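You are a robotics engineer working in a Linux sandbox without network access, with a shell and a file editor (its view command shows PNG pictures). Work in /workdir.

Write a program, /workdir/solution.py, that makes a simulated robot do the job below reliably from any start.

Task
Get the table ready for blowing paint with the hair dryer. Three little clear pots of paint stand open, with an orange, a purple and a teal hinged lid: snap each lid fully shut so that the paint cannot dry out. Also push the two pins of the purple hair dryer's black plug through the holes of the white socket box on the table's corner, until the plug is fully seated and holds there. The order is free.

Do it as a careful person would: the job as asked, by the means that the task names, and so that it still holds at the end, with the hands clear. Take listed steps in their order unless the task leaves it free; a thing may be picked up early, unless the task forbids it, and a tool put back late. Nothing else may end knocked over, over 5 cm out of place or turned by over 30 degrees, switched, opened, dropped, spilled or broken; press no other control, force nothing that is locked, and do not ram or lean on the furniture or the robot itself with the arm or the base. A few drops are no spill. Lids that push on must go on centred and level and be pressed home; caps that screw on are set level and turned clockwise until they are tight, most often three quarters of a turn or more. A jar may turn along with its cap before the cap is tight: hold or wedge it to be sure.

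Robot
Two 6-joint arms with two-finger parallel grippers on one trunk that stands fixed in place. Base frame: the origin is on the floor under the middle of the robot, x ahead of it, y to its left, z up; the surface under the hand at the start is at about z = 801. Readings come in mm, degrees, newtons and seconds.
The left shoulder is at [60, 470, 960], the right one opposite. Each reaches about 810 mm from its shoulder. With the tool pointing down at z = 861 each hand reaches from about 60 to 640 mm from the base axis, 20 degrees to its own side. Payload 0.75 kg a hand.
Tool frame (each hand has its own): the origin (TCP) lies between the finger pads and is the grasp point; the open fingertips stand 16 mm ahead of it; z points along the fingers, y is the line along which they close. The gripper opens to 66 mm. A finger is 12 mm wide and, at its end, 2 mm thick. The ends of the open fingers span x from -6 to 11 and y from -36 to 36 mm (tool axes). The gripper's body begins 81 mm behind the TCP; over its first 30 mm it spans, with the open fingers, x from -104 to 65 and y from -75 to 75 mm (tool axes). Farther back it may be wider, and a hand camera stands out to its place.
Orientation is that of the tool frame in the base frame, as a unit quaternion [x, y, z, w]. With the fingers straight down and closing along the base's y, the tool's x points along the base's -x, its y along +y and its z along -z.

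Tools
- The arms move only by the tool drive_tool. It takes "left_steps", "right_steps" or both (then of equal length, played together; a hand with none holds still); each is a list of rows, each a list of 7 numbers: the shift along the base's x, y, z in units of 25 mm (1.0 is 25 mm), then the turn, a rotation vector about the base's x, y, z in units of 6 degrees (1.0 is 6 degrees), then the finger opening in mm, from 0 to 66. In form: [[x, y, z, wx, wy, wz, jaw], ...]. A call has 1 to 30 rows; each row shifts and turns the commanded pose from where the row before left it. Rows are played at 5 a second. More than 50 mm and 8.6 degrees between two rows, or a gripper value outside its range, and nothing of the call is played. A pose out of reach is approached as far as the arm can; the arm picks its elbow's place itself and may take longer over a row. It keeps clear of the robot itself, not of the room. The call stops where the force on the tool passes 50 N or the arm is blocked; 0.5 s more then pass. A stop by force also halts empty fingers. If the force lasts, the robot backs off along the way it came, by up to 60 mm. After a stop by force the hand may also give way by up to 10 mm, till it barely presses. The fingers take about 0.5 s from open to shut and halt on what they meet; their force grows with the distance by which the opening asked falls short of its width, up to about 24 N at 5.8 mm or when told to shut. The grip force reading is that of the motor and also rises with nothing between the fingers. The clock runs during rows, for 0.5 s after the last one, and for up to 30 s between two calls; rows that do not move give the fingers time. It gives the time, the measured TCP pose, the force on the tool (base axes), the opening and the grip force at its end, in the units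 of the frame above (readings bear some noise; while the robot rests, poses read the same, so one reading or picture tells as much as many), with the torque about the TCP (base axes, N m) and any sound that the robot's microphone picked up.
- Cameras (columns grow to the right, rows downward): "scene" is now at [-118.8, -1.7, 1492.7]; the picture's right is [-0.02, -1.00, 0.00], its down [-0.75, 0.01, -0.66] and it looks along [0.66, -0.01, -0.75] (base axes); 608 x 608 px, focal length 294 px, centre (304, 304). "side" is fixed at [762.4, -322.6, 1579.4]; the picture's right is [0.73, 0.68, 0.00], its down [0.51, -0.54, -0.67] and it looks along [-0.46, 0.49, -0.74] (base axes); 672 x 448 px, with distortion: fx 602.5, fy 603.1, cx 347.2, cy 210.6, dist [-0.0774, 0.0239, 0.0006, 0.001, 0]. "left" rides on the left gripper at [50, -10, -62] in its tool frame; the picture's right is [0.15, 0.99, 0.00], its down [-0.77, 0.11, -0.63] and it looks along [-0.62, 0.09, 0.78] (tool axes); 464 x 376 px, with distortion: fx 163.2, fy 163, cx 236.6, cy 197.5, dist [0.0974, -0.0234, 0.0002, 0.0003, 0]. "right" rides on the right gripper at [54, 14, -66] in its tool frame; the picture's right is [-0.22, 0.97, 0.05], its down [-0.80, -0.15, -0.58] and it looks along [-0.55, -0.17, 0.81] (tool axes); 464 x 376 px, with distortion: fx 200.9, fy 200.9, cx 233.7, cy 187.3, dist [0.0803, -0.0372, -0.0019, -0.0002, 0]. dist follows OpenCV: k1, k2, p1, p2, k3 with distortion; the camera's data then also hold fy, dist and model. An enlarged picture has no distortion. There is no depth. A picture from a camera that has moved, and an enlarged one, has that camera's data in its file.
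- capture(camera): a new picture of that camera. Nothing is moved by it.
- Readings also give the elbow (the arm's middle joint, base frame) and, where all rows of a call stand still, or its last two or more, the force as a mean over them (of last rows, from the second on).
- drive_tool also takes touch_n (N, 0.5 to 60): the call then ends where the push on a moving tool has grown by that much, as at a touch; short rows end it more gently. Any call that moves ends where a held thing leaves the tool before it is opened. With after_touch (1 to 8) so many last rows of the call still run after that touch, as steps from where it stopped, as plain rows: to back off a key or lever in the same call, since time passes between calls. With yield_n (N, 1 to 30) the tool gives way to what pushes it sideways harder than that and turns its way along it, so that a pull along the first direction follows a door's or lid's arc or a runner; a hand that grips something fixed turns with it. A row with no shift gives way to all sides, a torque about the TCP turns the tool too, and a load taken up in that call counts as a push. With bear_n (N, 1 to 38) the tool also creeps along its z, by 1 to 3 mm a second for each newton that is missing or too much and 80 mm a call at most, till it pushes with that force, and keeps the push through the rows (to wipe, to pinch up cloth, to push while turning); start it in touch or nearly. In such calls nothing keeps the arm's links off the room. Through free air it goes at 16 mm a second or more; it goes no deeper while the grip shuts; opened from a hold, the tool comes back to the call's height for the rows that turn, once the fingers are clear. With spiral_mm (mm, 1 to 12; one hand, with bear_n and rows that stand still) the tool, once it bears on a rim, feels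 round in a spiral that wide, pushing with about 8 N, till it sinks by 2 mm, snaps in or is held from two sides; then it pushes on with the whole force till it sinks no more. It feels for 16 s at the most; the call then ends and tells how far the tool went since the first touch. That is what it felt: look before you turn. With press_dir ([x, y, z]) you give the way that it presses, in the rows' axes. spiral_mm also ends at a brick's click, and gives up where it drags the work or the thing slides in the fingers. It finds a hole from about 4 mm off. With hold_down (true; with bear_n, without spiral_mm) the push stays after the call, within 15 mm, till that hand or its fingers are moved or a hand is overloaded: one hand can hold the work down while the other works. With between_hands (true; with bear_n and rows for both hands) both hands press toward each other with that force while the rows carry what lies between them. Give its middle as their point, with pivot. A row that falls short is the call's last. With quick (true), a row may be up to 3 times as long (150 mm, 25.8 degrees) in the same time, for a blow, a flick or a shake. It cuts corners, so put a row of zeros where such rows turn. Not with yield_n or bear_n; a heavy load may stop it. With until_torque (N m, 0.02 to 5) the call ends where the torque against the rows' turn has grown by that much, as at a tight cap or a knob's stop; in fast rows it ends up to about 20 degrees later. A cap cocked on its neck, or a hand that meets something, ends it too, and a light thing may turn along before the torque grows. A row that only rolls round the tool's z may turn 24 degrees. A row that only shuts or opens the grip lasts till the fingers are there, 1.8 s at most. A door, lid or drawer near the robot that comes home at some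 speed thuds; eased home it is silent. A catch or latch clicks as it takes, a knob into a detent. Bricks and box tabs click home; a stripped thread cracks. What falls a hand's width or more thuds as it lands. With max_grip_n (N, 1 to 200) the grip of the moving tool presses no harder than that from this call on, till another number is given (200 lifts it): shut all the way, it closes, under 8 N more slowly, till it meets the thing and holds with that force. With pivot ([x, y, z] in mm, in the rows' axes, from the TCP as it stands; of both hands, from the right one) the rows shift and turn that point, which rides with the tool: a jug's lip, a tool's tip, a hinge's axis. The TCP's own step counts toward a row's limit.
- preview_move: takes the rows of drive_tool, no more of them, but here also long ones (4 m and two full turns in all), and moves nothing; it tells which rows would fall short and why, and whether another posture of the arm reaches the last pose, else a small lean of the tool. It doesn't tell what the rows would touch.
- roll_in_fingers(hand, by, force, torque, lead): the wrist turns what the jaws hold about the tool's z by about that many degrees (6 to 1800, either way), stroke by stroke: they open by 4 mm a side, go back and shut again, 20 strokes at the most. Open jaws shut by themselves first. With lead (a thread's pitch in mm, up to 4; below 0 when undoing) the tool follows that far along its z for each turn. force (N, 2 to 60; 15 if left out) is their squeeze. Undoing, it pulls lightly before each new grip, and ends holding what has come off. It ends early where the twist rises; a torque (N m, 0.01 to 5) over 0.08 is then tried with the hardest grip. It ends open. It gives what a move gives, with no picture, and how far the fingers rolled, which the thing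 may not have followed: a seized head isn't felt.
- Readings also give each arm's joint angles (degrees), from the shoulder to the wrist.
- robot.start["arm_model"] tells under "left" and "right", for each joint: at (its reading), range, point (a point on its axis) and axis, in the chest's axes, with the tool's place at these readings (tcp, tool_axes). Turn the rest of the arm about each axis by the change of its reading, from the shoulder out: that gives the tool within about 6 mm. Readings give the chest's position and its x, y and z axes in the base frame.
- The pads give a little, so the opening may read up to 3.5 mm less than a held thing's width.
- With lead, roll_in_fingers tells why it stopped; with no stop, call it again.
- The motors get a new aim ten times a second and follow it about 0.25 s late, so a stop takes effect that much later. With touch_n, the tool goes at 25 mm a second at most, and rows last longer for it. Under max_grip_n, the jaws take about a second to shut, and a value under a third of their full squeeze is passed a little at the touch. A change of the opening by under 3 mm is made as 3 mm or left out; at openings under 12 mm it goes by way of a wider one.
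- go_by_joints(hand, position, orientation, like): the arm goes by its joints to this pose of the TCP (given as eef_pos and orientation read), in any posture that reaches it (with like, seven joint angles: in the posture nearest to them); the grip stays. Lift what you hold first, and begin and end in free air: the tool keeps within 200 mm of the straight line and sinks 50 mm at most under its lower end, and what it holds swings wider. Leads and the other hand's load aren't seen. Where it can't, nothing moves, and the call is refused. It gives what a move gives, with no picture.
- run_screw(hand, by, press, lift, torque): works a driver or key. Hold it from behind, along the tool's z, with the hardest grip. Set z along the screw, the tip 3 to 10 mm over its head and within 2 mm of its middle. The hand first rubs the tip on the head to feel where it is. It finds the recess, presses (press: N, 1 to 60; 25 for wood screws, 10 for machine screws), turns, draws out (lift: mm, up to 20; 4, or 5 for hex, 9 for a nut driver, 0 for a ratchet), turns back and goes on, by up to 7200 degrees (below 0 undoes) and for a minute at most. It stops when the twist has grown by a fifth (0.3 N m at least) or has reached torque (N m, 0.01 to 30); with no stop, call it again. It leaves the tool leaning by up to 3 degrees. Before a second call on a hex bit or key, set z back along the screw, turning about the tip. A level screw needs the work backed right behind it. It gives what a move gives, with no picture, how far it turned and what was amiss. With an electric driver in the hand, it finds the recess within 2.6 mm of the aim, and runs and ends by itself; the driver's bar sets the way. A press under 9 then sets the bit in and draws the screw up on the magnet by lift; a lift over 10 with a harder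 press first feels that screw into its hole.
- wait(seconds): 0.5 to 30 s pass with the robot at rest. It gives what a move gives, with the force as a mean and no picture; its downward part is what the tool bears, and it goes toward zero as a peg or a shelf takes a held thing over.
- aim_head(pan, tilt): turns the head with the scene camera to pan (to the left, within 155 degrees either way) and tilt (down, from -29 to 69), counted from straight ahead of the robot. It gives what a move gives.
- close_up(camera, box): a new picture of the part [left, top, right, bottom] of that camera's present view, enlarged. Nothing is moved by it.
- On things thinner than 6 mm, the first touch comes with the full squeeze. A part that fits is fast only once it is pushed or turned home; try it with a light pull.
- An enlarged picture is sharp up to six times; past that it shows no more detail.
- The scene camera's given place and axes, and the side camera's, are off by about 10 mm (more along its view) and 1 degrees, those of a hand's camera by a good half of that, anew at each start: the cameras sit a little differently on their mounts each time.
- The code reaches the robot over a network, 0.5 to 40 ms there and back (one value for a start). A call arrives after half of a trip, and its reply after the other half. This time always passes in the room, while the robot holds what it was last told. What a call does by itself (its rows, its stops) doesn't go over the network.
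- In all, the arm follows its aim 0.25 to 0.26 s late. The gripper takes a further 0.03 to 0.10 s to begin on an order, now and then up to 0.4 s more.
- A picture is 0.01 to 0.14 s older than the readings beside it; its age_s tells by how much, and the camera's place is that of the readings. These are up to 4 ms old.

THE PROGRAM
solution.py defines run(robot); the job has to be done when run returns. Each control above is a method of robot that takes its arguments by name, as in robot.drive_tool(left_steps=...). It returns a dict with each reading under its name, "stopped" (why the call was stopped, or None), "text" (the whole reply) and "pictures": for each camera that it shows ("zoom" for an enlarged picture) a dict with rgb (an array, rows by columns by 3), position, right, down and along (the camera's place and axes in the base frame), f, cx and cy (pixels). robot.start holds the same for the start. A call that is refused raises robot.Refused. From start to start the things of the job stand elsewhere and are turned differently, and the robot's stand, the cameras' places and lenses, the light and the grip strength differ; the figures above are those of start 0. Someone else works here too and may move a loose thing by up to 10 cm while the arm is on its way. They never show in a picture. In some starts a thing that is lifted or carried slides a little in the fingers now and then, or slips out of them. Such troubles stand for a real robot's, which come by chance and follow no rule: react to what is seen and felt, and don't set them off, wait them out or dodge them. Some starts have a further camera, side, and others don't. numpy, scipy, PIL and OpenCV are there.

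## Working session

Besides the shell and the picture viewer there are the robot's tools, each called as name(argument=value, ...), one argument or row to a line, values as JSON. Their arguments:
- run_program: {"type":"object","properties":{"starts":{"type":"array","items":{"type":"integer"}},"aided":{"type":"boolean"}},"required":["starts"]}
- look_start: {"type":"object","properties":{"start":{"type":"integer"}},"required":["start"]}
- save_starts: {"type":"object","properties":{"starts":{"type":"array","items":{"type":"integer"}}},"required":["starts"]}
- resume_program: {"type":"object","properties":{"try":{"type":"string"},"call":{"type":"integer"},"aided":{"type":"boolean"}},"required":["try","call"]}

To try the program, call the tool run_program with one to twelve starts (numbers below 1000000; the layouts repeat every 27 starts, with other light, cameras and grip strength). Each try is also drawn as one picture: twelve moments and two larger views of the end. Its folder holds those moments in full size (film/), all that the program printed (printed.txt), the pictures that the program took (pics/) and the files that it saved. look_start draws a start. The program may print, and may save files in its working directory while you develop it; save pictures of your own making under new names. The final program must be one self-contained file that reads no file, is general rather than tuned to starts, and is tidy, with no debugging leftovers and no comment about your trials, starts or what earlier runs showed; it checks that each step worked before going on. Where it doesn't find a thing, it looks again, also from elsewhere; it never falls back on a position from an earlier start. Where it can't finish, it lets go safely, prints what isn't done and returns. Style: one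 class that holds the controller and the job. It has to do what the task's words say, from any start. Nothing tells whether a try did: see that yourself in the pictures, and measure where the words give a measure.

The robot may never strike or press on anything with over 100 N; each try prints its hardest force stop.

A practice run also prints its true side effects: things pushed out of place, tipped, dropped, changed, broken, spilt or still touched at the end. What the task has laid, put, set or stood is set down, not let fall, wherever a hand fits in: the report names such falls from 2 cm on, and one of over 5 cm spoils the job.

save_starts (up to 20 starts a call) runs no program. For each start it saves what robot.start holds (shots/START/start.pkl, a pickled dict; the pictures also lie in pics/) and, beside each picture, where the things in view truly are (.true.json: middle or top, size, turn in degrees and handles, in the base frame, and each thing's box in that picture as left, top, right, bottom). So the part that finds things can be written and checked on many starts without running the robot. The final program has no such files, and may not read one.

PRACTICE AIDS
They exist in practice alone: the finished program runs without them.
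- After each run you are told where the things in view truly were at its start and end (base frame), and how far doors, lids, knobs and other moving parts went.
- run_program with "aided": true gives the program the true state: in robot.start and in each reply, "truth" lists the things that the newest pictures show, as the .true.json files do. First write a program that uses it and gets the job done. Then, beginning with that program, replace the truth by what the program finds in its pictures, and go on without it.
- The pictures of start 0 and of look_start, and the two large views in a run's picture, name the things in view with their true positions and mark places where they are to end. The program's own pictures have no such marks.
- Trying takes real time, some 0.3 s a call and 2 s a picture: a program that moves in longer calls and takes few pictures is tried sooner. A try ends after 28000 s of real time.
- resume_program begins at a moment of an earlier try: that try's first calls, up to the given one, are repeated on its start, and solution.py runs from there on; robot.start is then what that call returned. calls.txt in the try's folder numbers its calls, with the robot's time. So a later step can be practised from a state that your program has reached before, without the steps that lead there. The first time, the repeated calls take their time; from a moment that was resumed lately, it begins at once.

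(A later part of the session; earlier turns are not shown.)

```bash
cd /workdir && wc -l dev/p*.py && cat dev/p4_job.py
```

```text
  448 dev/p1_vision.py
  125 dev/p2_find.py
  143 dev/p3_arm.py
  648 dev/p4_job.py
 1364 total


# ---------------------------------------------------------------- the job

ROUGH_TABLE = 801       # as the task gives it; the hands' cameras measure it
CLUTTER_HEIGHT = 75     # of things near the work whose shape is not known
TRAVEL_HEIGHT = 230     # of the fingertips on long ways
REACH = 760             # of the fingertips on the table, from the shoulder

# Grasps across the pins' row at any slant, as poses of the tool in the plug's axes, with a cost.
GRASPS = [(tip_at(np.zeros(3), turn(x=slant) @ turn(z=yaw) @ DOWN) @ shift(z=6), abs(slant) + cost)
          for slant in range(-180, 180, 10) for yaw, cost in ((-90, 0), (90, 25))]

# The ways in which the plug can lie on a level: on its pins, tipped either way, or on a face.
PLUG_RESTS = [shift(z=-lowest(plug_parts(lie))) @ lie for lie in
              [turn(x=angle) for angle in (0, 18, 36, -25, -50, -90, 180)] + [turn(y=90), turn(y=-90)]]


def fold_path(angle):
    """Places (x, z) in a pot's axes through which the fingertips fold its lid over from behind.

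    They rise as long as the lid leans back: rubbing downwards would jam it and shift the pot.
    """
    path = []
    for lean in np.linspace(max(angle + 15, 100), 90, 3):
        x, _, z = apply(lid_pose(np.eye(4), lean), [60, 0, 0])
        path.append((x - 9, z - 14 - 0.3 * (lean - 90)))
    return path + [(-24, 47), (-10, 39), (4, 24), (10, 11)]


class Job:
    def __init__(self, robot):
        self.robot = robot
        self.state = dict(robot.start)
        self.arms = {hand: describe_arm(robot.start, hand) for hand in HANDS}
        self.lenses = dict(robot.start["pictures"])
        for camera in {"scene", *HANDS} - set(self.lenses):
            self.lenses[camera] = robot.capture(camera=camera)["pictures"][camera]
        self.casts = {camera: colour_cast(lens["rgb"]) for camera, lens in self.lenses.items()}
        self.mounts = {camera: camera_pose(lens) for camera, lens in self.lenses.items()}
        for hand in HANDS:
            self.mounts[hand] = inv(self.read_tool(hand)) @ self.mounts[hand]
        self.table = ROUGH_TABLE
        self.clutter = None
        self.pots = {}
        self.socket = None
        self.working = None     # the hand that is away from its rest
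        self.clicks = 0         # heard during the present step
        self.plug = None        # the plug's pose where it last lay,
        self.held = None        # in the tool's axes while it is held,
        self.seat = None        # and in the socket's axes once its pins are in the holes

    def run(self):
        for hand in HANDS:
            self.calibrate(hand)
        self.survey()
        nearest_first = sorted(self.pots, key=lambda colour: self.pots[colour].pose[0, 3])
        for colour in nearest_first + sorted(set(LID_HUES) - set(self.pots)):
            self.attempt(f"shutting the {colour} lid", partial(self.shut_lid, colour))
        self.attempt("seating the plug", self.plug_in)
        self.withdraw()

    def attempt(self, name, step):
        """Does a step; after any trouble it backs off, looks afresh and begins the step again."""
        self.clicks = 0
        for _ in range(7):
            try:
                step()
                print(f"Done: {name}.")
                return
            except (RuntimeError, self.robot.Refused) as trouble:
                print(f"Trouble in {name}: {trouble}.")
                self.withdraw()
                self.survey()
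        print(f"NOT DONE: {name}.")

    # ------------------------------------------------------------ moving

    def read_tool(self, hand):
        tool = shift(*self.state[f"{hand}_eef_pos"])
        tool[:3, :3] = Rotation.from_quat(self.state[f"{hand}_orientation"]).as_matrix()
        return tool

    def joints(self, hand):
        return inverse(self.arms[hand], self.read_tool(hand))

    def tool(self, hand):
        """The tool's pose, corrected by what the hand's camera has shown of the joints' errors."""
        arm = self.arms[hand]
        return forward(arm, self.joints(hand) + arm.offsets)

    def drive(self, hand, rows):
        for first in range(0, len(rows), 30):
            reply = self.robot.drive_tool(**{f"{hand}_steps": rows[first:first + 30]})
            self.state.update(reply)
            self.clicks += "click" in reply["text"] or "snap" in reply["text"]
            if reply["stopped"]:
                self.arms[hand].slack, self.arms[hand].aim = np.zeros(6), None
                raise RuntimeError(f"the {hand} arm was stopped")

    def follow(self, hand, tools, step=30.0, push=0.0):
        """Moves in straight lines through the poses while pushing down with so many newtons.

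        Returns by how much each joint falls short at the end.
        """
        arm, joints, rows = self.arms[hand], self.joints(hand), []
        if arm.aim is None:
            arm.aim = aim_for(arm, joints)
        for tool in tools:
            goal = (inverse(arm, eased(arm, tool)) - arm.offsets).clip(JOINT_LOW, JOINT_HIGH)
            for onward in straight_path(arm, joints, goal, step):
                arm.slack = SHOULDER_ONLY if push else (arm.slack + 20 * (onward - joints)).clip(-1, 1)
                aim = aim_for(arm, onward, push)
                rows += rows_between(arm.aim, aim, arm.jaw)
                joints, arm.aim = onward, aim
        self.drive(hand, rows + still_rows(arm.jaw, 1))
        return joints - self.joints(hand)

    def move(self, hand, *tools, step=30.0, within=4.0):
        """Moves through free air and corrects until the tool is within so many mm of the last pose.

        What a joint misses after turning back on a short way tells how much play it has.
        """
        arm = self.arms[hand]
        goal = eased(arm, tools[-1])
        for _ in range(4):
            start, slack, free = self.joints(hand), arm.slack, arm.aim is None
            short = self.follow(hand, tools, step)
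            if free and abs(self.joints(hand) - start).max() < 12:
                more = (arm.slack - slack) * short.clip(-JOINT_PLAY, JOINT_PLAY) / 12
                arm.play = (arm.play + more).clip(0.5 * JOINT_PLAY, 1.8 * JOINT_PLAY)
            arm.aim = None
            tools, reached = tools[-1:], self.tool(hand)
            error = norm([*(goal - reached)[:3, 3], *turn_between(reached, goal) / 2])
            if error < within:
                return
        if error > within + 12:
            raise RuntimeError(f"the {hand} hand did not get to its aim")

    def press(self, hand, newtons, travel):
        """Feels its way down, then pushes harder and harder, up to a click or the given force."""
        start, clicks, sunk = self.tool(hand), self.clicks, 0.0
        with suppress(RuntimeError):
            pushes = [4, 13, 22, 30, newtons]
            while pushes and self.clicks == clicks and sunk < travel:
                self.follow(hand, [shift(z=-sunk - 1) @ start], push=pushes[0])
                before, sunk = sunk, (start - self.tool(hand))[2, 3]
                if sunk - before < 2:
                    del pushes[0]
            self.follow(hand, [self.tool(hand)], push=1)

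    def grip(self, hand, jaw):
        if jaw != self.arms[hand].jaw:
            self.arms[hand].jaw = jaw
            self.drive(hand, still_rows(jaw, 3))

    def raised(self, tool, height):
        """The pose, lifted until the fingertips are at least so high above the table."""
        return shift(z=max(0, self.table + height - apply(tool, FINGERTIP)[2])) @ tool

    def travel(self, hand, tool, height):
        """Brings the hand to the pose over the top of things, with the other hand at rest."""
        if self.working != hand:
            self.withdraw()
            self.working, height = hand, TRAVEL_HEIGHT
        self.move(hand, self.raised(self.tool(hand), height), self.raised(tool, height), tool)

    def rest_pose(self, hand, lean=50):
        x, y, _ = self.arms[hand].shoulder
        return placed(turn(y=-lean) @ DOWN, [x + 340, 1.08 * y, ROUGH_TABLE + 330])

    def withdraw(self):
        """Sets down what the working hand holds and takes that hand to its rest."""
        hand = self.working
        if hand is None:
            return
        if self.held is not None:
            with suppress(RuntimeError, self.robot.Refused):
                self.set_down(hand)
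        for _ in range(3):
            with suppress(RuntimeError, self.robot.Refused):
                above = self.raised(self.tool(hand), TRAVEL_HEIGHT)
                self.move(hand, above, self.rest_pose(hand), within=30)
                self.grip(hand, OPEN)
                break
        self.working = None

    def cost_of(self, hand, tools, opening, obstacles):
        """How badly these poses suit the arm's reach and the room that there is for the hand."""
        arm, worst = self.arms[hand], 0.0
        for wanted in tools:
            tool = eased(arm, wanted)
            body, fingers = apply(tool, BODY_POINTS), finger_points(tool, opening)
            heights = body[:, 2] - self.table
            beside = self.clutter.query(body[:, :2])[0] - 15
            body_gap = min(np.maximum(beside, heights - CLUTTER_HEIGHT).min(), heights.min(),
                           gap(body, obstacles))
            worst = max(worst, norm(turn_between(wanted, tool)) + 5 * overreach(arm, tool)
                        + 3 * max(0, 15 - body_gap) + 3 * max(0, 8 - gap(fingers, obstacles)))
        return worst

    def obstacles(self, but=None):
        parts = socket_parts(self.socket.pose) if self.socket else []
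        return parts + [part for pot in self.pots.values() if pot is not but
                        for part in pot_parts(pot.pose, *pot.extra)]

    def nearest_hand(self, point):
        return min(HANDS, key=lambda hand: norm(self.arms[hand].shoulder - point))

    # ------------------------------------------------------------ seeing

    def camera(self, name):
        return self.tool(name) @ self.mounts[name] if name in HANDS else self.mounts[name]

    def look(self, camera, point, radius):
        """An enlarged view of what lies within the radius of the point."""
        lens, pose = self.lenses[camera], self.camera(camera)
        size = np.array(lens["rgb"].shape[1::-1])
        local = apply(inv(pose), point).clip([-np.inf, -np.inf, 20])
        matrix = np.array([[lens["f"], 0, lens["cx"]], [0, lens["f"], lens["cy"]], [0, 0, 1.0]])
        pixel = cv2.projectPoints((local / local[2]).clip(-1.4, 1.4)[None], np.zeros(3), np.zeros(3),
                                  matrix, np.array(lens.get("dist", [0.0] * 5)))[0].ravel()
        half = size * np.clip(lens["f"] * radius / local[2] / size[1], 1 / 12, 1 / 2)
        pixel = pixel.clip(half, size - half)
        box = [round(float(edge)) for edge in (*(pixel - half), *(pixel + half))]
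        picture = self.robot.close_up(camera=camera, box=box)["pictures"]["zoom"]
        view = make_view(picture, pose, self.casts[camera])
        if camera in HANDS:
            view.blockers = finger_parts(self.tool(camera), self.state[f"{camera}_opening"])
        return view

    def calibrate(self, hand):
        """Finds the camera's place on the hand from the fingertips, held up against the room."""
        mount, fits = self.mounts[hand], []
        for lean in (50, 60, 40, 70):
            with suppress(RuntimeError):
                self.move(hand, self.rest_pose(hand, lean), within=30)
            view = self.look(hand, apply(self.tool(hand), FINGERTIP / 2), 46)
            view.pose, view.eye, view.blockers = mount, mount[:3, 3], []
            fits.append(find_fingers(view, self.state[f"{hand}_opening"]))
            if fits[-1].score > 0.5:
                break
        self.mounts[hand] = inv(best_of(fits).pose) @ mount

    def align(self, camera):
        """Turns a fixed camera's axes so that it sees the socket where the hand's camera saw it."""
        point = self.socket.pose[:3, 3]
        view = self.look(camera, point, 110)
        found = find_socket(view, poses_near(view, levelled(self.socket.pose), 50), 50, 1)
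        if found.score > 0.35:
            twist = np.cross(unit(found.pose[:3, 3] - view.eye), unit(point - view.eye))
            self.mounts[camera] = nudged(view.pose, [0, 0, 0, *np.degrees(twist)])

    def note_sighting(self, hand, thing, found, height):
        """Takes over a hand camera's fit of a level thing whose origin is so high above the table."""
        arm = self.arms[hand]
        if norm((found.pose - thing.pose)[:3, 3]) > 12 or not hasattr(thing, "stay"):
            thing.stay = object()
        seen = inv(self.tool(hand)) @ found.pose
        if found.score > 0.58:
            doubt = np.hypot(found.doubt[:6], [1, 1, 1, 0.3, 0.3, 0.3])
            arm.sightings.append((thing.stay, self.joints(hand), seen, doubt))
            arm.offsets = fit_offsets(arm)
        thing.pose, thing.extra = self.tool(hand) @ seen, found.extra
        self.table = thing.pose[2, 3] - height

    def survey(self):
        """Finds the socket, the pots and the other things on the table in the head camera."""
        wide = self.look("scene", [480, 0, self.table], 430)
        patches = blobs(wide, np.maximum(coloured(wide), white(wide)) > 0.5, self.table + 40)
        self.clutter = KDTree(np.concatenate([patch.points[::7, :2] for patch in patches
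                                              if patch.area > 300]))
        if not hasattr(self.socket, "stay"):
            self.socket = self.spot_socket("scene", wide)
        found = {colour: self.spot_pot("scene", wide, colour) for colour in LID_HUES}
        self.pots = {colour: pot for colour, pot in found.items() if pot}

    def spot(self, wide, masks, height, areas, examine):
        """Examines the patches of a fitting size within the arms' reach and returns the best find."""
        middle, tried, fits = np.array([450, 0, self.table]), [], []
        points = [patch.middle for mask in masks
                  for patch in blobs(wide, mask > 0.5, self.table + height)
                  if areas[0] < patch.area < areas[1]
                  and (abs(patch.middle - middle) < [320, 520, 200]).all()]
        for point in sorted(points, key=lambda point: norm(point - middle)):
            if all(norm(point - other) > 15 for other in tried):
                tried.append(point)
                fits.append(examine(point))
                if fits[-1].score > 0.58 or len(fits) == 12:
                    break
        return best_of(fits) if best_of(fits).score > 0.4 else None

    def spot_socket(self, camera, wide):
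        def examine(point):
            view = self.look(camera, point, 100)
            return find_socket(view, upright([point], range(0, 90, 6)), 40, 1)

        masks = [white(wide, dimmest) for dimmest in (0.95, 0.8, 0.6)]
        return self.spot(wide, masks, SOCKET_HEIGHT, (1500, 25000), examine)
< truncated lines 306-365 >
...avel(hand, tool, POT_HEIGHT + height)
                self.grip(hand, OPEN)
                with suppress(RuntimeError):
                    return self.see_pot(hand, colour, radius)
        raise RuntimeError("the pot is not seen where it was")

    def seek_pot(self, colour):
        """Looks down on one likely place after the other; returns the hand that has seen the pot."""
        for pot in self.candidates(self.pots.get(colour), partial(self.spot_pot, colour=colour)):
            self.pots[colour], hand = pot, self.nearest_hand(pot.pose[:3, 3])
            with suppress(RuntimeError):
                self.inspect_pot(hand, colour, TRAVEL_HEIGHT - POT_HEIGHT, 45)
                return hand
        raise RuntimeError("the pot was not found")

    def plan_yaw(self, hand, pot):
        """The hand's best turn for the work on this pot."""
        def cost(yaw):
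            path = fold_path(*pot.extra)
            tools = [over_pot(pot.pose, x, z, yaw) for x, z in (path[0], path[-3], (12, 3))]
            askew = wrap(2 * (heading(pot.pose[:3, 0]) - yaw)) / 2
            return self.cost_of(hand, tools, 0, self.obstacles(but=pot)) + (yaw ** 2 + askew ** 2) / 100

        return min(range(-90, 91, 10), key=cost)

    def fold_lid(self, hand, colour):
        pot = self.pots[colour]
        yaw = self.plan_yaw(hand, pot)
        self.travel(hand, over_pot(pot.pose, fold_path(*pot.extra)[0][0], 82, yaw), 170)
        self.see_pot(hand, colour, 30)
        self.grip(hand, 0)
        first, *rest = (over_pot(pot.pose, x, z, yaw) for x, z in fold_path(*pot.extra))
        self.move(hand, self.raised(first, POT_HEIGHT + 75), first, step=12, within=3)
        self.move(hand, *rest, step=8, within=8)
        pot.extra = [12]

    def press_lid(self, hand, pot, newtons):
        """Presses with the fingertips' lower corner, far from the hinge but over the pot's base."""
        tool = eased(self.arms[hand], over_pot(pot.pose, 14, 0, self.plan_yaw(hand, pot)))
        slope = tool[:3, 0] @ lid_pose(levelled(pot.pose), 3)[:3, 2]
        tool = tool @ shift(x=4.5 * np.tanh(15 * slope))
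        self.grip(hand, 0)
        self.move(hand, shift(z=70) @ tool, shift(z=25) @ tool, step=15, within=2)
        self.move(hand, shift(z=11) @ tool, step=6, within=2)
        self.press(hand, newtons, 17)

    def shut_lid(self, colour):
        """Folds the lid over with the shut fingertips and presses it till it clicks."""
        hand = self.seek_pot(colour)
        pot = self.pots[colour]
        if pot.extra[0] > 28:
            self.fold_lid(hand, colour)
        for newtons in (40, 50, 60, None):
            pot.stay = object()
            self.inspect_pot(hand, colour, 75, 24)
            if self.clicks and pot.extra[0] < 10:
                return
            if newtons is None or pot.extra[0] > 35:
                raise RuntimeError("the lid did not snap shut")
            self.press_lid(hand, pot, newtons)

    # ------------------------------------------------------------ the plug

    def see_socket(self, hand, radius):
        """Measures the socket; returns the view and the socket's pose in it."""
        view = self.look(hand, self.socket.pose[:3, 3], 55 + radius)
        if self.held is not None or self.seat is not None:
            plug = self.socket.pose @ self.seat if self.held is None else self.tool(hand) @ self.held
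            view.blockers += [(PLUG_BODY, plug), (PLUG_CORD, plug)]
        found = find_socket(view, poses_near(view, self.socket.pose, radius), radius, 3)
        if found.score < 0.35:
            raise RuntimeError("the socket is not seen where it was")
        self.note_sighting(hand, self.socket, found, SOCKET_HEIGHT)
        return view, found.pose

    def seek_socket(self):
        """Measures the socket from two places or more, until its two holes have been seen."""
        for self.socket in self.candidates(self.socket, self.spot_socket):
            hand, shown = self.nearest_hand(self.socket.pose[:3, 3]), []
            for back, up, yaw in ((35, 185, 30), (5, 55, 0), (10, 80, -40), (10, 80, 70), (60, 80, 0)):
                self.travel(hand, facing(self.socket.pose, back, up if shown else 185, yaw),
                            0 if shown else TRAVEL_HEIGHT)
                self.grip(hand, OPEN)
                with suppress(RuntimeError):
                    shown.append(min(holes_shown(*self.see_socket(hand, 25 if shown else 45))))
                if len(shown) > 1 and max(shown) > 0.15:
                    return
        raise RuntimeError("the socket's holes are not seen")

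    def plug_guesses(self, points, rests):
        """The plug lying in these ways at each point, on the table or on top of the socket."""
        places = [[x, y, self.table] for x, y, _ in points]
        places += [[x, y, self.socket.pose[2, 3]] for x, y, _ in points
                   if norm(self.socket.pose[:2, 3] - [x, y]) < 70]
        return [pose @ rest for pose in upright(places, range(0, 360, 12)) for rest in rests]

    def spot_plug(self, hand, camera, near, rests):
        """Searches the table patch by patch outwards from a point; returns the likeliest poses."""
        radius, shoulder = self.lenses[camera]["rgb"].shape[0] / 4.8, self.arms[hand].shoulder
        half, fits = radius - 40, []
        tiles = [near + 2 * half * np.array([x, y, 0]) for x, y in product(range(-2, 3), repeat=2)]
        tiles = [tile for tile in tiles if norm(tile - shoulder) < REACH + half]
        for tile in sorted(tiles, key=lambda tile: norm(tile - near))[:13]:
            view = self.look(camera, tile + [0, 0, 25], radius)
            view.blockers += socket_parts(self.socket.pose)[:2]
            points = [tile + [x, y, 0] for x, y in product((-half / 2, half / 2), repeat=2)]
            found = find_plug(view, self.plug_guesses(points, rests), half / 2 + 5, distant=True)
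            if found.score > 0.25 and norm(found.pose[:3, 3] - shoulder) < REACH:
                found.pose = self.settled(view, found.pose)
                fits.append(found)
                if found.score > 0.45:
                    break
        return [found.pose for found in sorted(fits, key=lambda found: -found.score)[:3]]

    def settled(self, view, plug):
        """The plug's pose, moved along the line of sight till it rests on the socket or the table."""
        height = plug[2, 3] - lowest(plug_parts(plug))
        for level in (self.socket.pose[2, 3], self.table):
            point = on_level(view, project(view, plug[:3, 3]), level + height)
            if abs(apply(inv(self.socket.pose), point)[:2]).max() < 45:
                break
        return placed(plug, point)

    def plug_places(self, hand):
        """Yields poses in which the plug may lie: its last one, then those that the lookouts show."""
        if self.plug is not None:
            yield self.plug
        x, y = self.socket.pose[:2, 3] + [80, 80] if self.plug is None else self.plug[:2, 3]
        for count, camera in enumerate(self.lookouts(self.socket.pose[:3, 3] + [20, 40, 0])):
            if camera not in HANDS:
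                self.align(camera)
            rests = PLUG_RESTS if count or self.plug is not None else PLUG_RESTS[:1]
            yield from self.spot_plug(hand, camera, np.array([x, y, self.table]), rests)

    def seek_plug(self, hand):
        """Goes from one likely place to the next until the hand's camera sees the plug."""
        for plug in self.plug_places(hand):
            for back, up, yaw in ((25, 110, 30), (45, 80, -15)):
                self.travel(hand, facing(plug, back, up, yaw), 140)
                with suppress(RuntimeError):
                    return self.see_plug(hand, plug, 45)
        raise RuntimeError("the plug was not found")

    def see_plug(self, hand, pose, radius):
        """Measures the plug; within a wide radius it may also lie in another way."""
        view = self.look(hand, pose[:3, 3], 40 + radius)
        poses = poses_near(view, pose, radius)
        if radius > 20:
            poses += self.plug_guesses([pose[:3, 3]], PLUG_RESTS)
        found = find_plug(view, poses, radius)
        if found.score < (0.6 if radius > 20 else 0.5):
            raise RuntimeError("the plug is not seen where it was")
        return found.pose

    def see_held_plug(self, hand):
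        """Checks that the plug is between the fingers and measures how it sits there."""
        tool = self.tool(hand)
        if self.state[f"{hand}_opening"] < 28:
            raise RuntimeError("the plug is not in the fingers")
        pose = tool @ self.held
        view = self.look(hand, pose[:3, 3], 48)
        for radius, most in ((10, 16), (25, 64)):
            poses = [placed(turn(*slant * tool[:3, 1]) @ pose, point)
                     for point in along_sight(view, pose[:3, 3], range(-radius, radius + 1, 5))
                     for slant in range(-most, most + 1, 8)]
            found = find_plug(view, poses, radius)
            if found.score > 0.55:
                self.held = inv(tool) @ found.pose
                return
        raise RuntimeError("the plug is not seen in the fingers")

    def plan_grasp(self, hand, plug):
        """The best grasp, the opening for it, and the plug's pose in the socket's axes."""
        plans, obstacles = [], self.obstacles()
        for grasp, cost in GRASPS:
            if tilt(plug @ grasp) < 120 or tilt(grasp) < 120:
                continue
            pick, opening = min((self.cost_of(hand, [plug @ grasp], jaw, obstacles) + 54 - jaw, jaw)
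                                for jaw in (54, 49, 44))
            for way in (0, 180):
                seat = turn(z=way) @ shift(z=PLUG_HALF[2])
                place = self.cost_of(hand, [self.socket.pose @ seat @ grasp], 36, [])
                cord = 40 * (self.socket.pose @ seat)[0, 1]
                plans.append((cost + pick + place + cord - tilt(plug @ grasp) / 2, grasp, opening, seat))
        if not plans:
            raise RuntimeError("the plug cannot be taken as it lies")
        return min(plans, key=lambda plan: plan[0])[1:]

    def pick_plug(self, hand):
        """Takes the plug and returns the pose in which it is to sit in the socket."""
        self.plug = self.seek_plug(hand)
        grasp, opening, seat = self.plan_grasp(hand, self.plug)
        self.move(hand, shift(z=100) @ self.plug @ grasp, shift(z=60) @ self.plug @ grasp)
        self.plug = self.see_plug(hand, self.plug, 20)
        self.grip(hand, opening)
        self.move(hand, shift(z=28) @ self.plug @ grasp, step=12, within=2)
        self.plug = self.see_plug(hand, self.plug, 8)
        self.move(hand, shift(z=24) @ self.plug @ grasp, self.plug @ grasp, step=8, within=2)
        self.held = inv(self.tool(hand)) @ self.plug
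        self.grip(hand, 0)
        self.see_held_plug(hand)
        return seat

    def set_down(self, hand):
        """Lets go of the plug: where it stands in the holes, or else where it was taken up."""
        tool, self.held = self.plug @ inv(self.held), None
        if self.seat is None and self.state[f"{hand}_opening"] > 8:
            with suppress(RuntimeError):
                self.travel(hand, shift(z=5) @ tool, apply(self.tool(hand), FINGERTIP)[2] - self.table + 10)
        self.grip(hand, 54)

    def over_socket(self, seat, height):
        """The tool's pose for the tips of the held plug's pins to be so high above the holes."""
        return self.socket.pose @ seat @ shift(z=PIN_LENGTH + height) @ inv(self.held)

    def pin_depth(self, hand):
        plug = inv(self.socket.pose) @ self.tool(hand) @ self.held
        return PLUG_HALF[2] + PIN_LENGTH - plug[2, 3]

    def carry_plug(self, hand, seat):
        """Lifts and turns the plug, then tows it over the holes so that its cord trails behind."""
        lift = self.socket.pose[2, 3] + 20 - lowest(plug_parts(self.plug))
        self.move(hand, shift(z=lift) @ self.tool(hand), step=15)
        self.see_held_plug(hand)
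        for aside, back in ((0, 110), (0, 180), (70, 170), (-70, 170)):
            hover = self.over_socket(seat, 20)
            self.move(hand, placed(hover, self.tool(hand)[:3, 3]),
                      self.over_socket(seat @ shift(aside, -back), 20), hover, step=15)
            self.see_held_plug(hand)
            if cord_area(*self.see_socket(hand, 8)) < 30:
                return

    def insert_plug(self, hand, seat):
        """Lines the plug up by sight, feels for the holes, pushes it in and lets go."""
        for nudge in (0, 0, 2, -2, 4, -4):
            aim = seat @ shift(y=nudge)
            self.move(hand, self.over_socket(aim, 9), step=6, within=1)
            self.see_held_plug(hand)
            self.see_socket(hand, 8)
            self.move(hand, self.over_socket(aim, 5), step=6, within=1)
            self.follow(hand, [self.over_socket(aim, -10)], 2)
            if self.pin_depth(hand) > 4.5:
                break
            self.follow(hand, [shift(z=14) @ self.tool(hand)], 6)
        else:
            raise RuntimeError("the pins did not find the holes")
        self.seat = seat
        for push in (5, 15, 25):
            self.follow(hand, [self.over_socket(aim, -PIN_LENGTH)], 3, push)
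        self.follow(hand, [self.tool(hand)])
        self.set_down(hand)

    def plug_gap(self, hand):
        """Looks how far the plug stands out of its seat."""
        seat = self.socket.pose @ self.seat
        self.travel(hand, facing(seat, 0, PLUG_HALF[2] + 35, 0), SOCKET_HEIGHT + 60)
        self.grip(hand, OPEN)
        with suppress(RuntimeError):
            self.see_socket(hand, 10)
        with suppress(RuntimeError):
            plug = inv(self.socket.pose @ self.seat) @ self.see_plug(hand, seat, 12)
            if norm(plug[:2, 3]) < 5 and plug[2, 3] < 15 and tilt(plug) < 10:
                return plug[2, 3]
        self.plug, self.seat, self.clicks = seat, None, 0
        raise RuntimeError("the plug does not stand in the holes")

    def plug_in(self):
        """Puts the plug into the socket and presses it home with the shut fingertips."""
        if self.plug is None:
            self.seek_socket()
        hand = self.nearest_hand(self.socket.pose[:3, 3])
        if self.seat is None:
            seat = self.pick_plug(hand)
            self.carry_plug(hand, seat)
            self.insert_plug(hand, seat)
        standing_out = self.plug_gap(hand)
        for newtons in (30 if self.clicks else 45, 55):
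            top = PLUG_HALF[2] + max(standing_out, 0)
            self.grip(hand, 0)
            self.move(hand, facing(self.socket.pose @ self.seat, 0, top + 6, 0), step=12, within=2)
            self.press(hand, newtons, 25)
            standing_out = self.plug_gap(hand)
            if standing_out < (3.5 if self.clicks else 1.5):
                return
        self.plug, self.seat = shift(z=standing_out) @ self.socket.pose @ self.seat, None
        raise RuntimeError("the plug does not go fully in")


def run(robot):
    Job(robot).run()
```

```bash
cd /workdir && cat mk.sh && cat dev/shim.py && cat dev/rs.py && cat dev/ed.py && ls dev runs
```

```text
#!/bin/bash
# usage: mk.sh files...   (joined after p1, p2, p3)
cd /workdir/dev; cat p1_vision.py p2_find.py p3_arm.py "$@" > ../solution.py; python -m py_compile ../solution.py && rm -rf ../__pycache__


# ---- practice shim
import time as _time, pickle as _pickle, traceback as _tb, sys as _sys, builtins as _bi
np.set_printoptions(precision=1, suppress=True, linewidth=200)
_G = SimpleNamespace(T={}, n=0, calls=0, moves=[], views=[], job=None, cam=None)
def _p(*a):
    with open('dbg.txt','a') as f: _bi.print('#%d'%_G.calls,*a,file=f)
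def print(*a): _p('>>',*a); _bi.print(*a) if a[0].startswith('NOT') else 0
class _Robot:
    def __init__(s, r): s.r=r; s.start=r.start; s.Refused=r.Refused; s._t(r.start)
    def _t(s, r):
        for t in r.get('truth', None) or []: _G.T[t['name']]=t
        return r
    def __getattr__(s, n):
        def f(**k):
            _G.calls+=1; r=s._t(getattr(s.r,n)(**k)); _G.cam=k.get('camera',_G.cam)
            x=[l for l in r['text'].split('\n') if 'heard' in l]
            if r['stopped'] or x: _p('   !!',n,r['stopped'],x)
            return r
        return f
def _draw(v,parts,tag,gamma=0.6):
    im=(255*(v.rgb[...,::-1]/255.)**gamma).astype(np.uint8).copy()
    if parts:
        for p in outline(v,parts,2.5 if v.rgb.shape[0]<500 else 4).pixels:
            if np.abs(p).max()<5000: cv2.circle(im,(int(p[0]*16),int(p[1]*16)),14,(0,255,0),-1,cv2.LINE_AA,4)
    cv2.putText(im,tag,(4,im.shape[0]-8),0,0.7,(0,255,255),2)
    cv2.imwrite('v%03d_%s.jpg'%(_G.calls,tag.split()[0]),im)
def _true(n):
    if n in LID_HUES and n+' pot lid' in _G.T:
        t=_G.T[n+' pot lid']; a=t['axis']; return shift(*t['pivot'])@turn(z=np.degrees(np.arctan2(a[0],-a[1])))@inv(HINGE),t['now']
    if n=='socket' and 'table socket' in _G.T: t=_G.T['table socket']; return shift(*t['centre'])@shift(z=11)@turn(z=t['yaw']),0
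    if n=='plug' and 'hair dryer plug' in _G.T: t=_G.T['hair dryer plug']; return shift(*t['centre'])@shift(z=9.5)@turn(z=t['yaw']),t['tilt']
def _wrapfind(name,parts):
    g=globals()['find_'+name]
    def f(view,*a,**k):
        t0=_time.process_time(); r=g(view,*a,**k); n=a[0] if name=='pot' else name; T=_true(n)
        _draw(view,parts(r,*a) if r.score else None,'%s %.2f'%(n,r.score))
        _p(n,_G.cam,'%.2f'%r.score,r.pose[:3,3],'yaw %.1f tilt %.1f'%(heading(r.pose[:3,0]),tilt(r.pose)),getattr(r,'extra',''),*(('ERR',(r.pose-T[0])[:3,3],turn_between(T[0],r.pose),T[1]) if T else ()),'%.1fs'%(_time.process_time()-t0))
        _G.views.append(dict(call=_G.calls,name=name,cam=_G.cam,f=view.f,centre=view.centre,pose=view.pose,cast=_G.job.casts[_G.cam],blockers=view.blockers,png=cv2.imencode('.png',view.rgb)[1],a=tuple(x if not isinstance(x,list) or len(x)<300 else x[:15] for x in a),k=k,r=dict(vars(r)),T=T))
        return r
    globals()['find_'+name]=f
_wrapfind('fingers',lambda r,w:finger_parts(r.pose,w,FINGER_ENDS)); _wrapfind('socket',lambda r,*a:socket_parts(r.pose))
_wrapfind('pot',lambda r,*a:pot_parts(r.pose,*r.extra)); _wrapfind('plug',lambda r,*a:plug_parts(r.pose))
_follow=Job.follow
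def _f(j,h,tools,step=30.,push=0.,**k):
    arm=j.arms[h]; play=arm.play.copy(); q0=j.joints(h); r=_follow(j,h,tools,step,push,**k); by=_sys._getframe(1).f_code.co_name
    e=apply(j.tool(h),FINGERTIP)-apply(tools[-1],FINGERTIP); _G.moves.append((_G.calls,h,by,q0,j.joints(h),play,(arm.slack,r),e))
    if by!='move':
        x=''
        if 0:
            j.look('scene',apply(j.tool(h),FINGERTIP),300); j.look(h,apply(j.tool(h),FINGERTIP),60); x=[(_G.T.get(c+'-lidded pot',{}).get('tilt'),_G.T.get(c+' pot lid',{}).get('now')) for c in LID_HUES]
        _p('  ',by,'push',push,'miss',e,'F',np.array(j.state[h+'_wrist_force']),'lean %.0f'%(180-tilt(j.tool(h))),'depth %.1f'%j.pin_depth(h) if j.held is not None else '',x)
    return r
Job.follow=_f
_held=Job.see_held_plug
def _h(j,h,*a):
    r=_held(j,h,*a); _p('   held',j.held[:3,3],turn_between(turn(z=-90)@DOWN,j.held),'open',j.state[h+'_opening']); return r
Job.see_held_plug=_h
_gap=Job.plug_gap
def _g(j,h):
    r=_gap(j,h); _p('   gap %.1f'%r); return r
Job.plug_gap=_g
def run(robot):
    try:
        _G.job=Job(_Robot(robot)); globals().get('_main',Job.run)(_G.job)
    finally: _pickle.dump((_G.moves,_G.views),open('log.pkl','wb'))
"summary of runs: rs.py NNN"
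import sys,glob,re,pickle,numpy as np
np.set_printoptions(precision=2,suppress=True,linewidth=200)
for r in sorted(glob.glob(f'/workdir/runs/{sys.argv[1]}*'),key=lambda s:(s.split('/')[-1][:3],int(re.findall(r'start(\d+)',s)[0]))):
    L=open(r+'/dbg.txt').read().split('\n'); o=[]
    for i,l in enumerate(L):
        if '!!' in l:
            m=re.search(r'F \[(.*?)\]',L[i+1]); w=re.search(r"heard: (.*?)'",l)
            o.append((w.group(1) if w else 'STOP'+l.split()[0])+('@%.0f'%float(m.group(1).split()[2]) if m and 'press' in L[i+1] else l.split()[0]))
        if '>>' in l: o.append('OK' if 'Done' in l else '\n      '+l.replace('>> Trouble in ','').replace('shutting the ','').replace('seating the ',''))
    sc=lambda pat:[float(l.split()[3]) for l in L if re.match(r'#\d+ '+pat,l)] or [0]
    print(r.split('/')[-1],'pot%.2f sock%.2f plug%.2f scene%.2f/%d fing%.2f'%(min(sc('(teal|orange|purple) (left|right)')),min(sc('socket (left|right)')),min(sc('plug (left|right)')),max(sc('plug scene')),len(sc('plug scene')),min(sc('fingers'))),'ins',[float(l.split('depth')[1].split()[0]) for l in L if 'insert_plug' in l],' '.join(o))
import re
def sub(f,a,b,n=1):
    s=open('/workdir/dev/'+f).read(); assert s.count(a)>=1,(f,a); assert n!=1 or s.count(a)==1,('many',a); open('/workdir/dev/'+f,'w').write(s.replace(a,b))
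def fn(f,name,new):
    "replace function/method `name` by new text"
    s=open('/workdir/dev/'+f).read(); m=re.search(r'^( *)def '+name+r'\(',s,re.M); assert m,name
    e=re.search(r'\n+(?= {0,%d}\S)|\n*\Z'%len(m.group(1)),s[m.end():])
    open('/workdir/dev/'+f,'w').write(s[:m.start()]+new.strip('\n')+s[m.end()+e.start():])
dev:
a1.py
a10.py
a11.py
a12.py
a13.py
a14.py
a2.py
a3.py
a4.py
a5.py
a6.py
a7.py
a8.py
a9.py
b1.py
b10.py
b2.py
b3.py
b4.py
b5.py
b6.py
b7.py
b8.py
b9.py
base.py
cache_006_start1.pkl
cache_006_start11.pkl
cache_006_start2.pkl
cache_006_start3.pkl
cache_006_start4.pkl
cache_006_start8.pkl
dv.py
e1.py
e2.py
e3.py
ed.py
ld.py
lv.py
mv.py
old
p1_vision.py
p2_find.py
p3_arm.py
p4_job.py
rs.py
shim.py
vis.py
x1.py
x2.py
x3.py

runs:
003_start0
005_start0
005_start5
006_start1
006_start11
006_start2
006_start3
006_start4
006_start8
007_start5
008_start0
009_start0
010_start0
010_start3
011_start11
011_start3
012_start1
012_start2
012_start3
012_start4
012_start5
012_start6
012_start7
012_start8
013_start8
014_start8
015_start1
015_start10
015_start2
015_start3
015_start6
015_start7
015_start8
015_start9
016_start7
017_start7
018_start0
018_start11
018_start12
018_start13
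018_start14
018_start15
018_start16
018_start17
018_start18
018_start8
019_start14
019_start16
019_start17
019_start20
019_start21
019_start22
019_start23
019_start24
020_start20
020_start22
020_start25
020_start26
020_start31
020_start32
020_start41
020_start43
```

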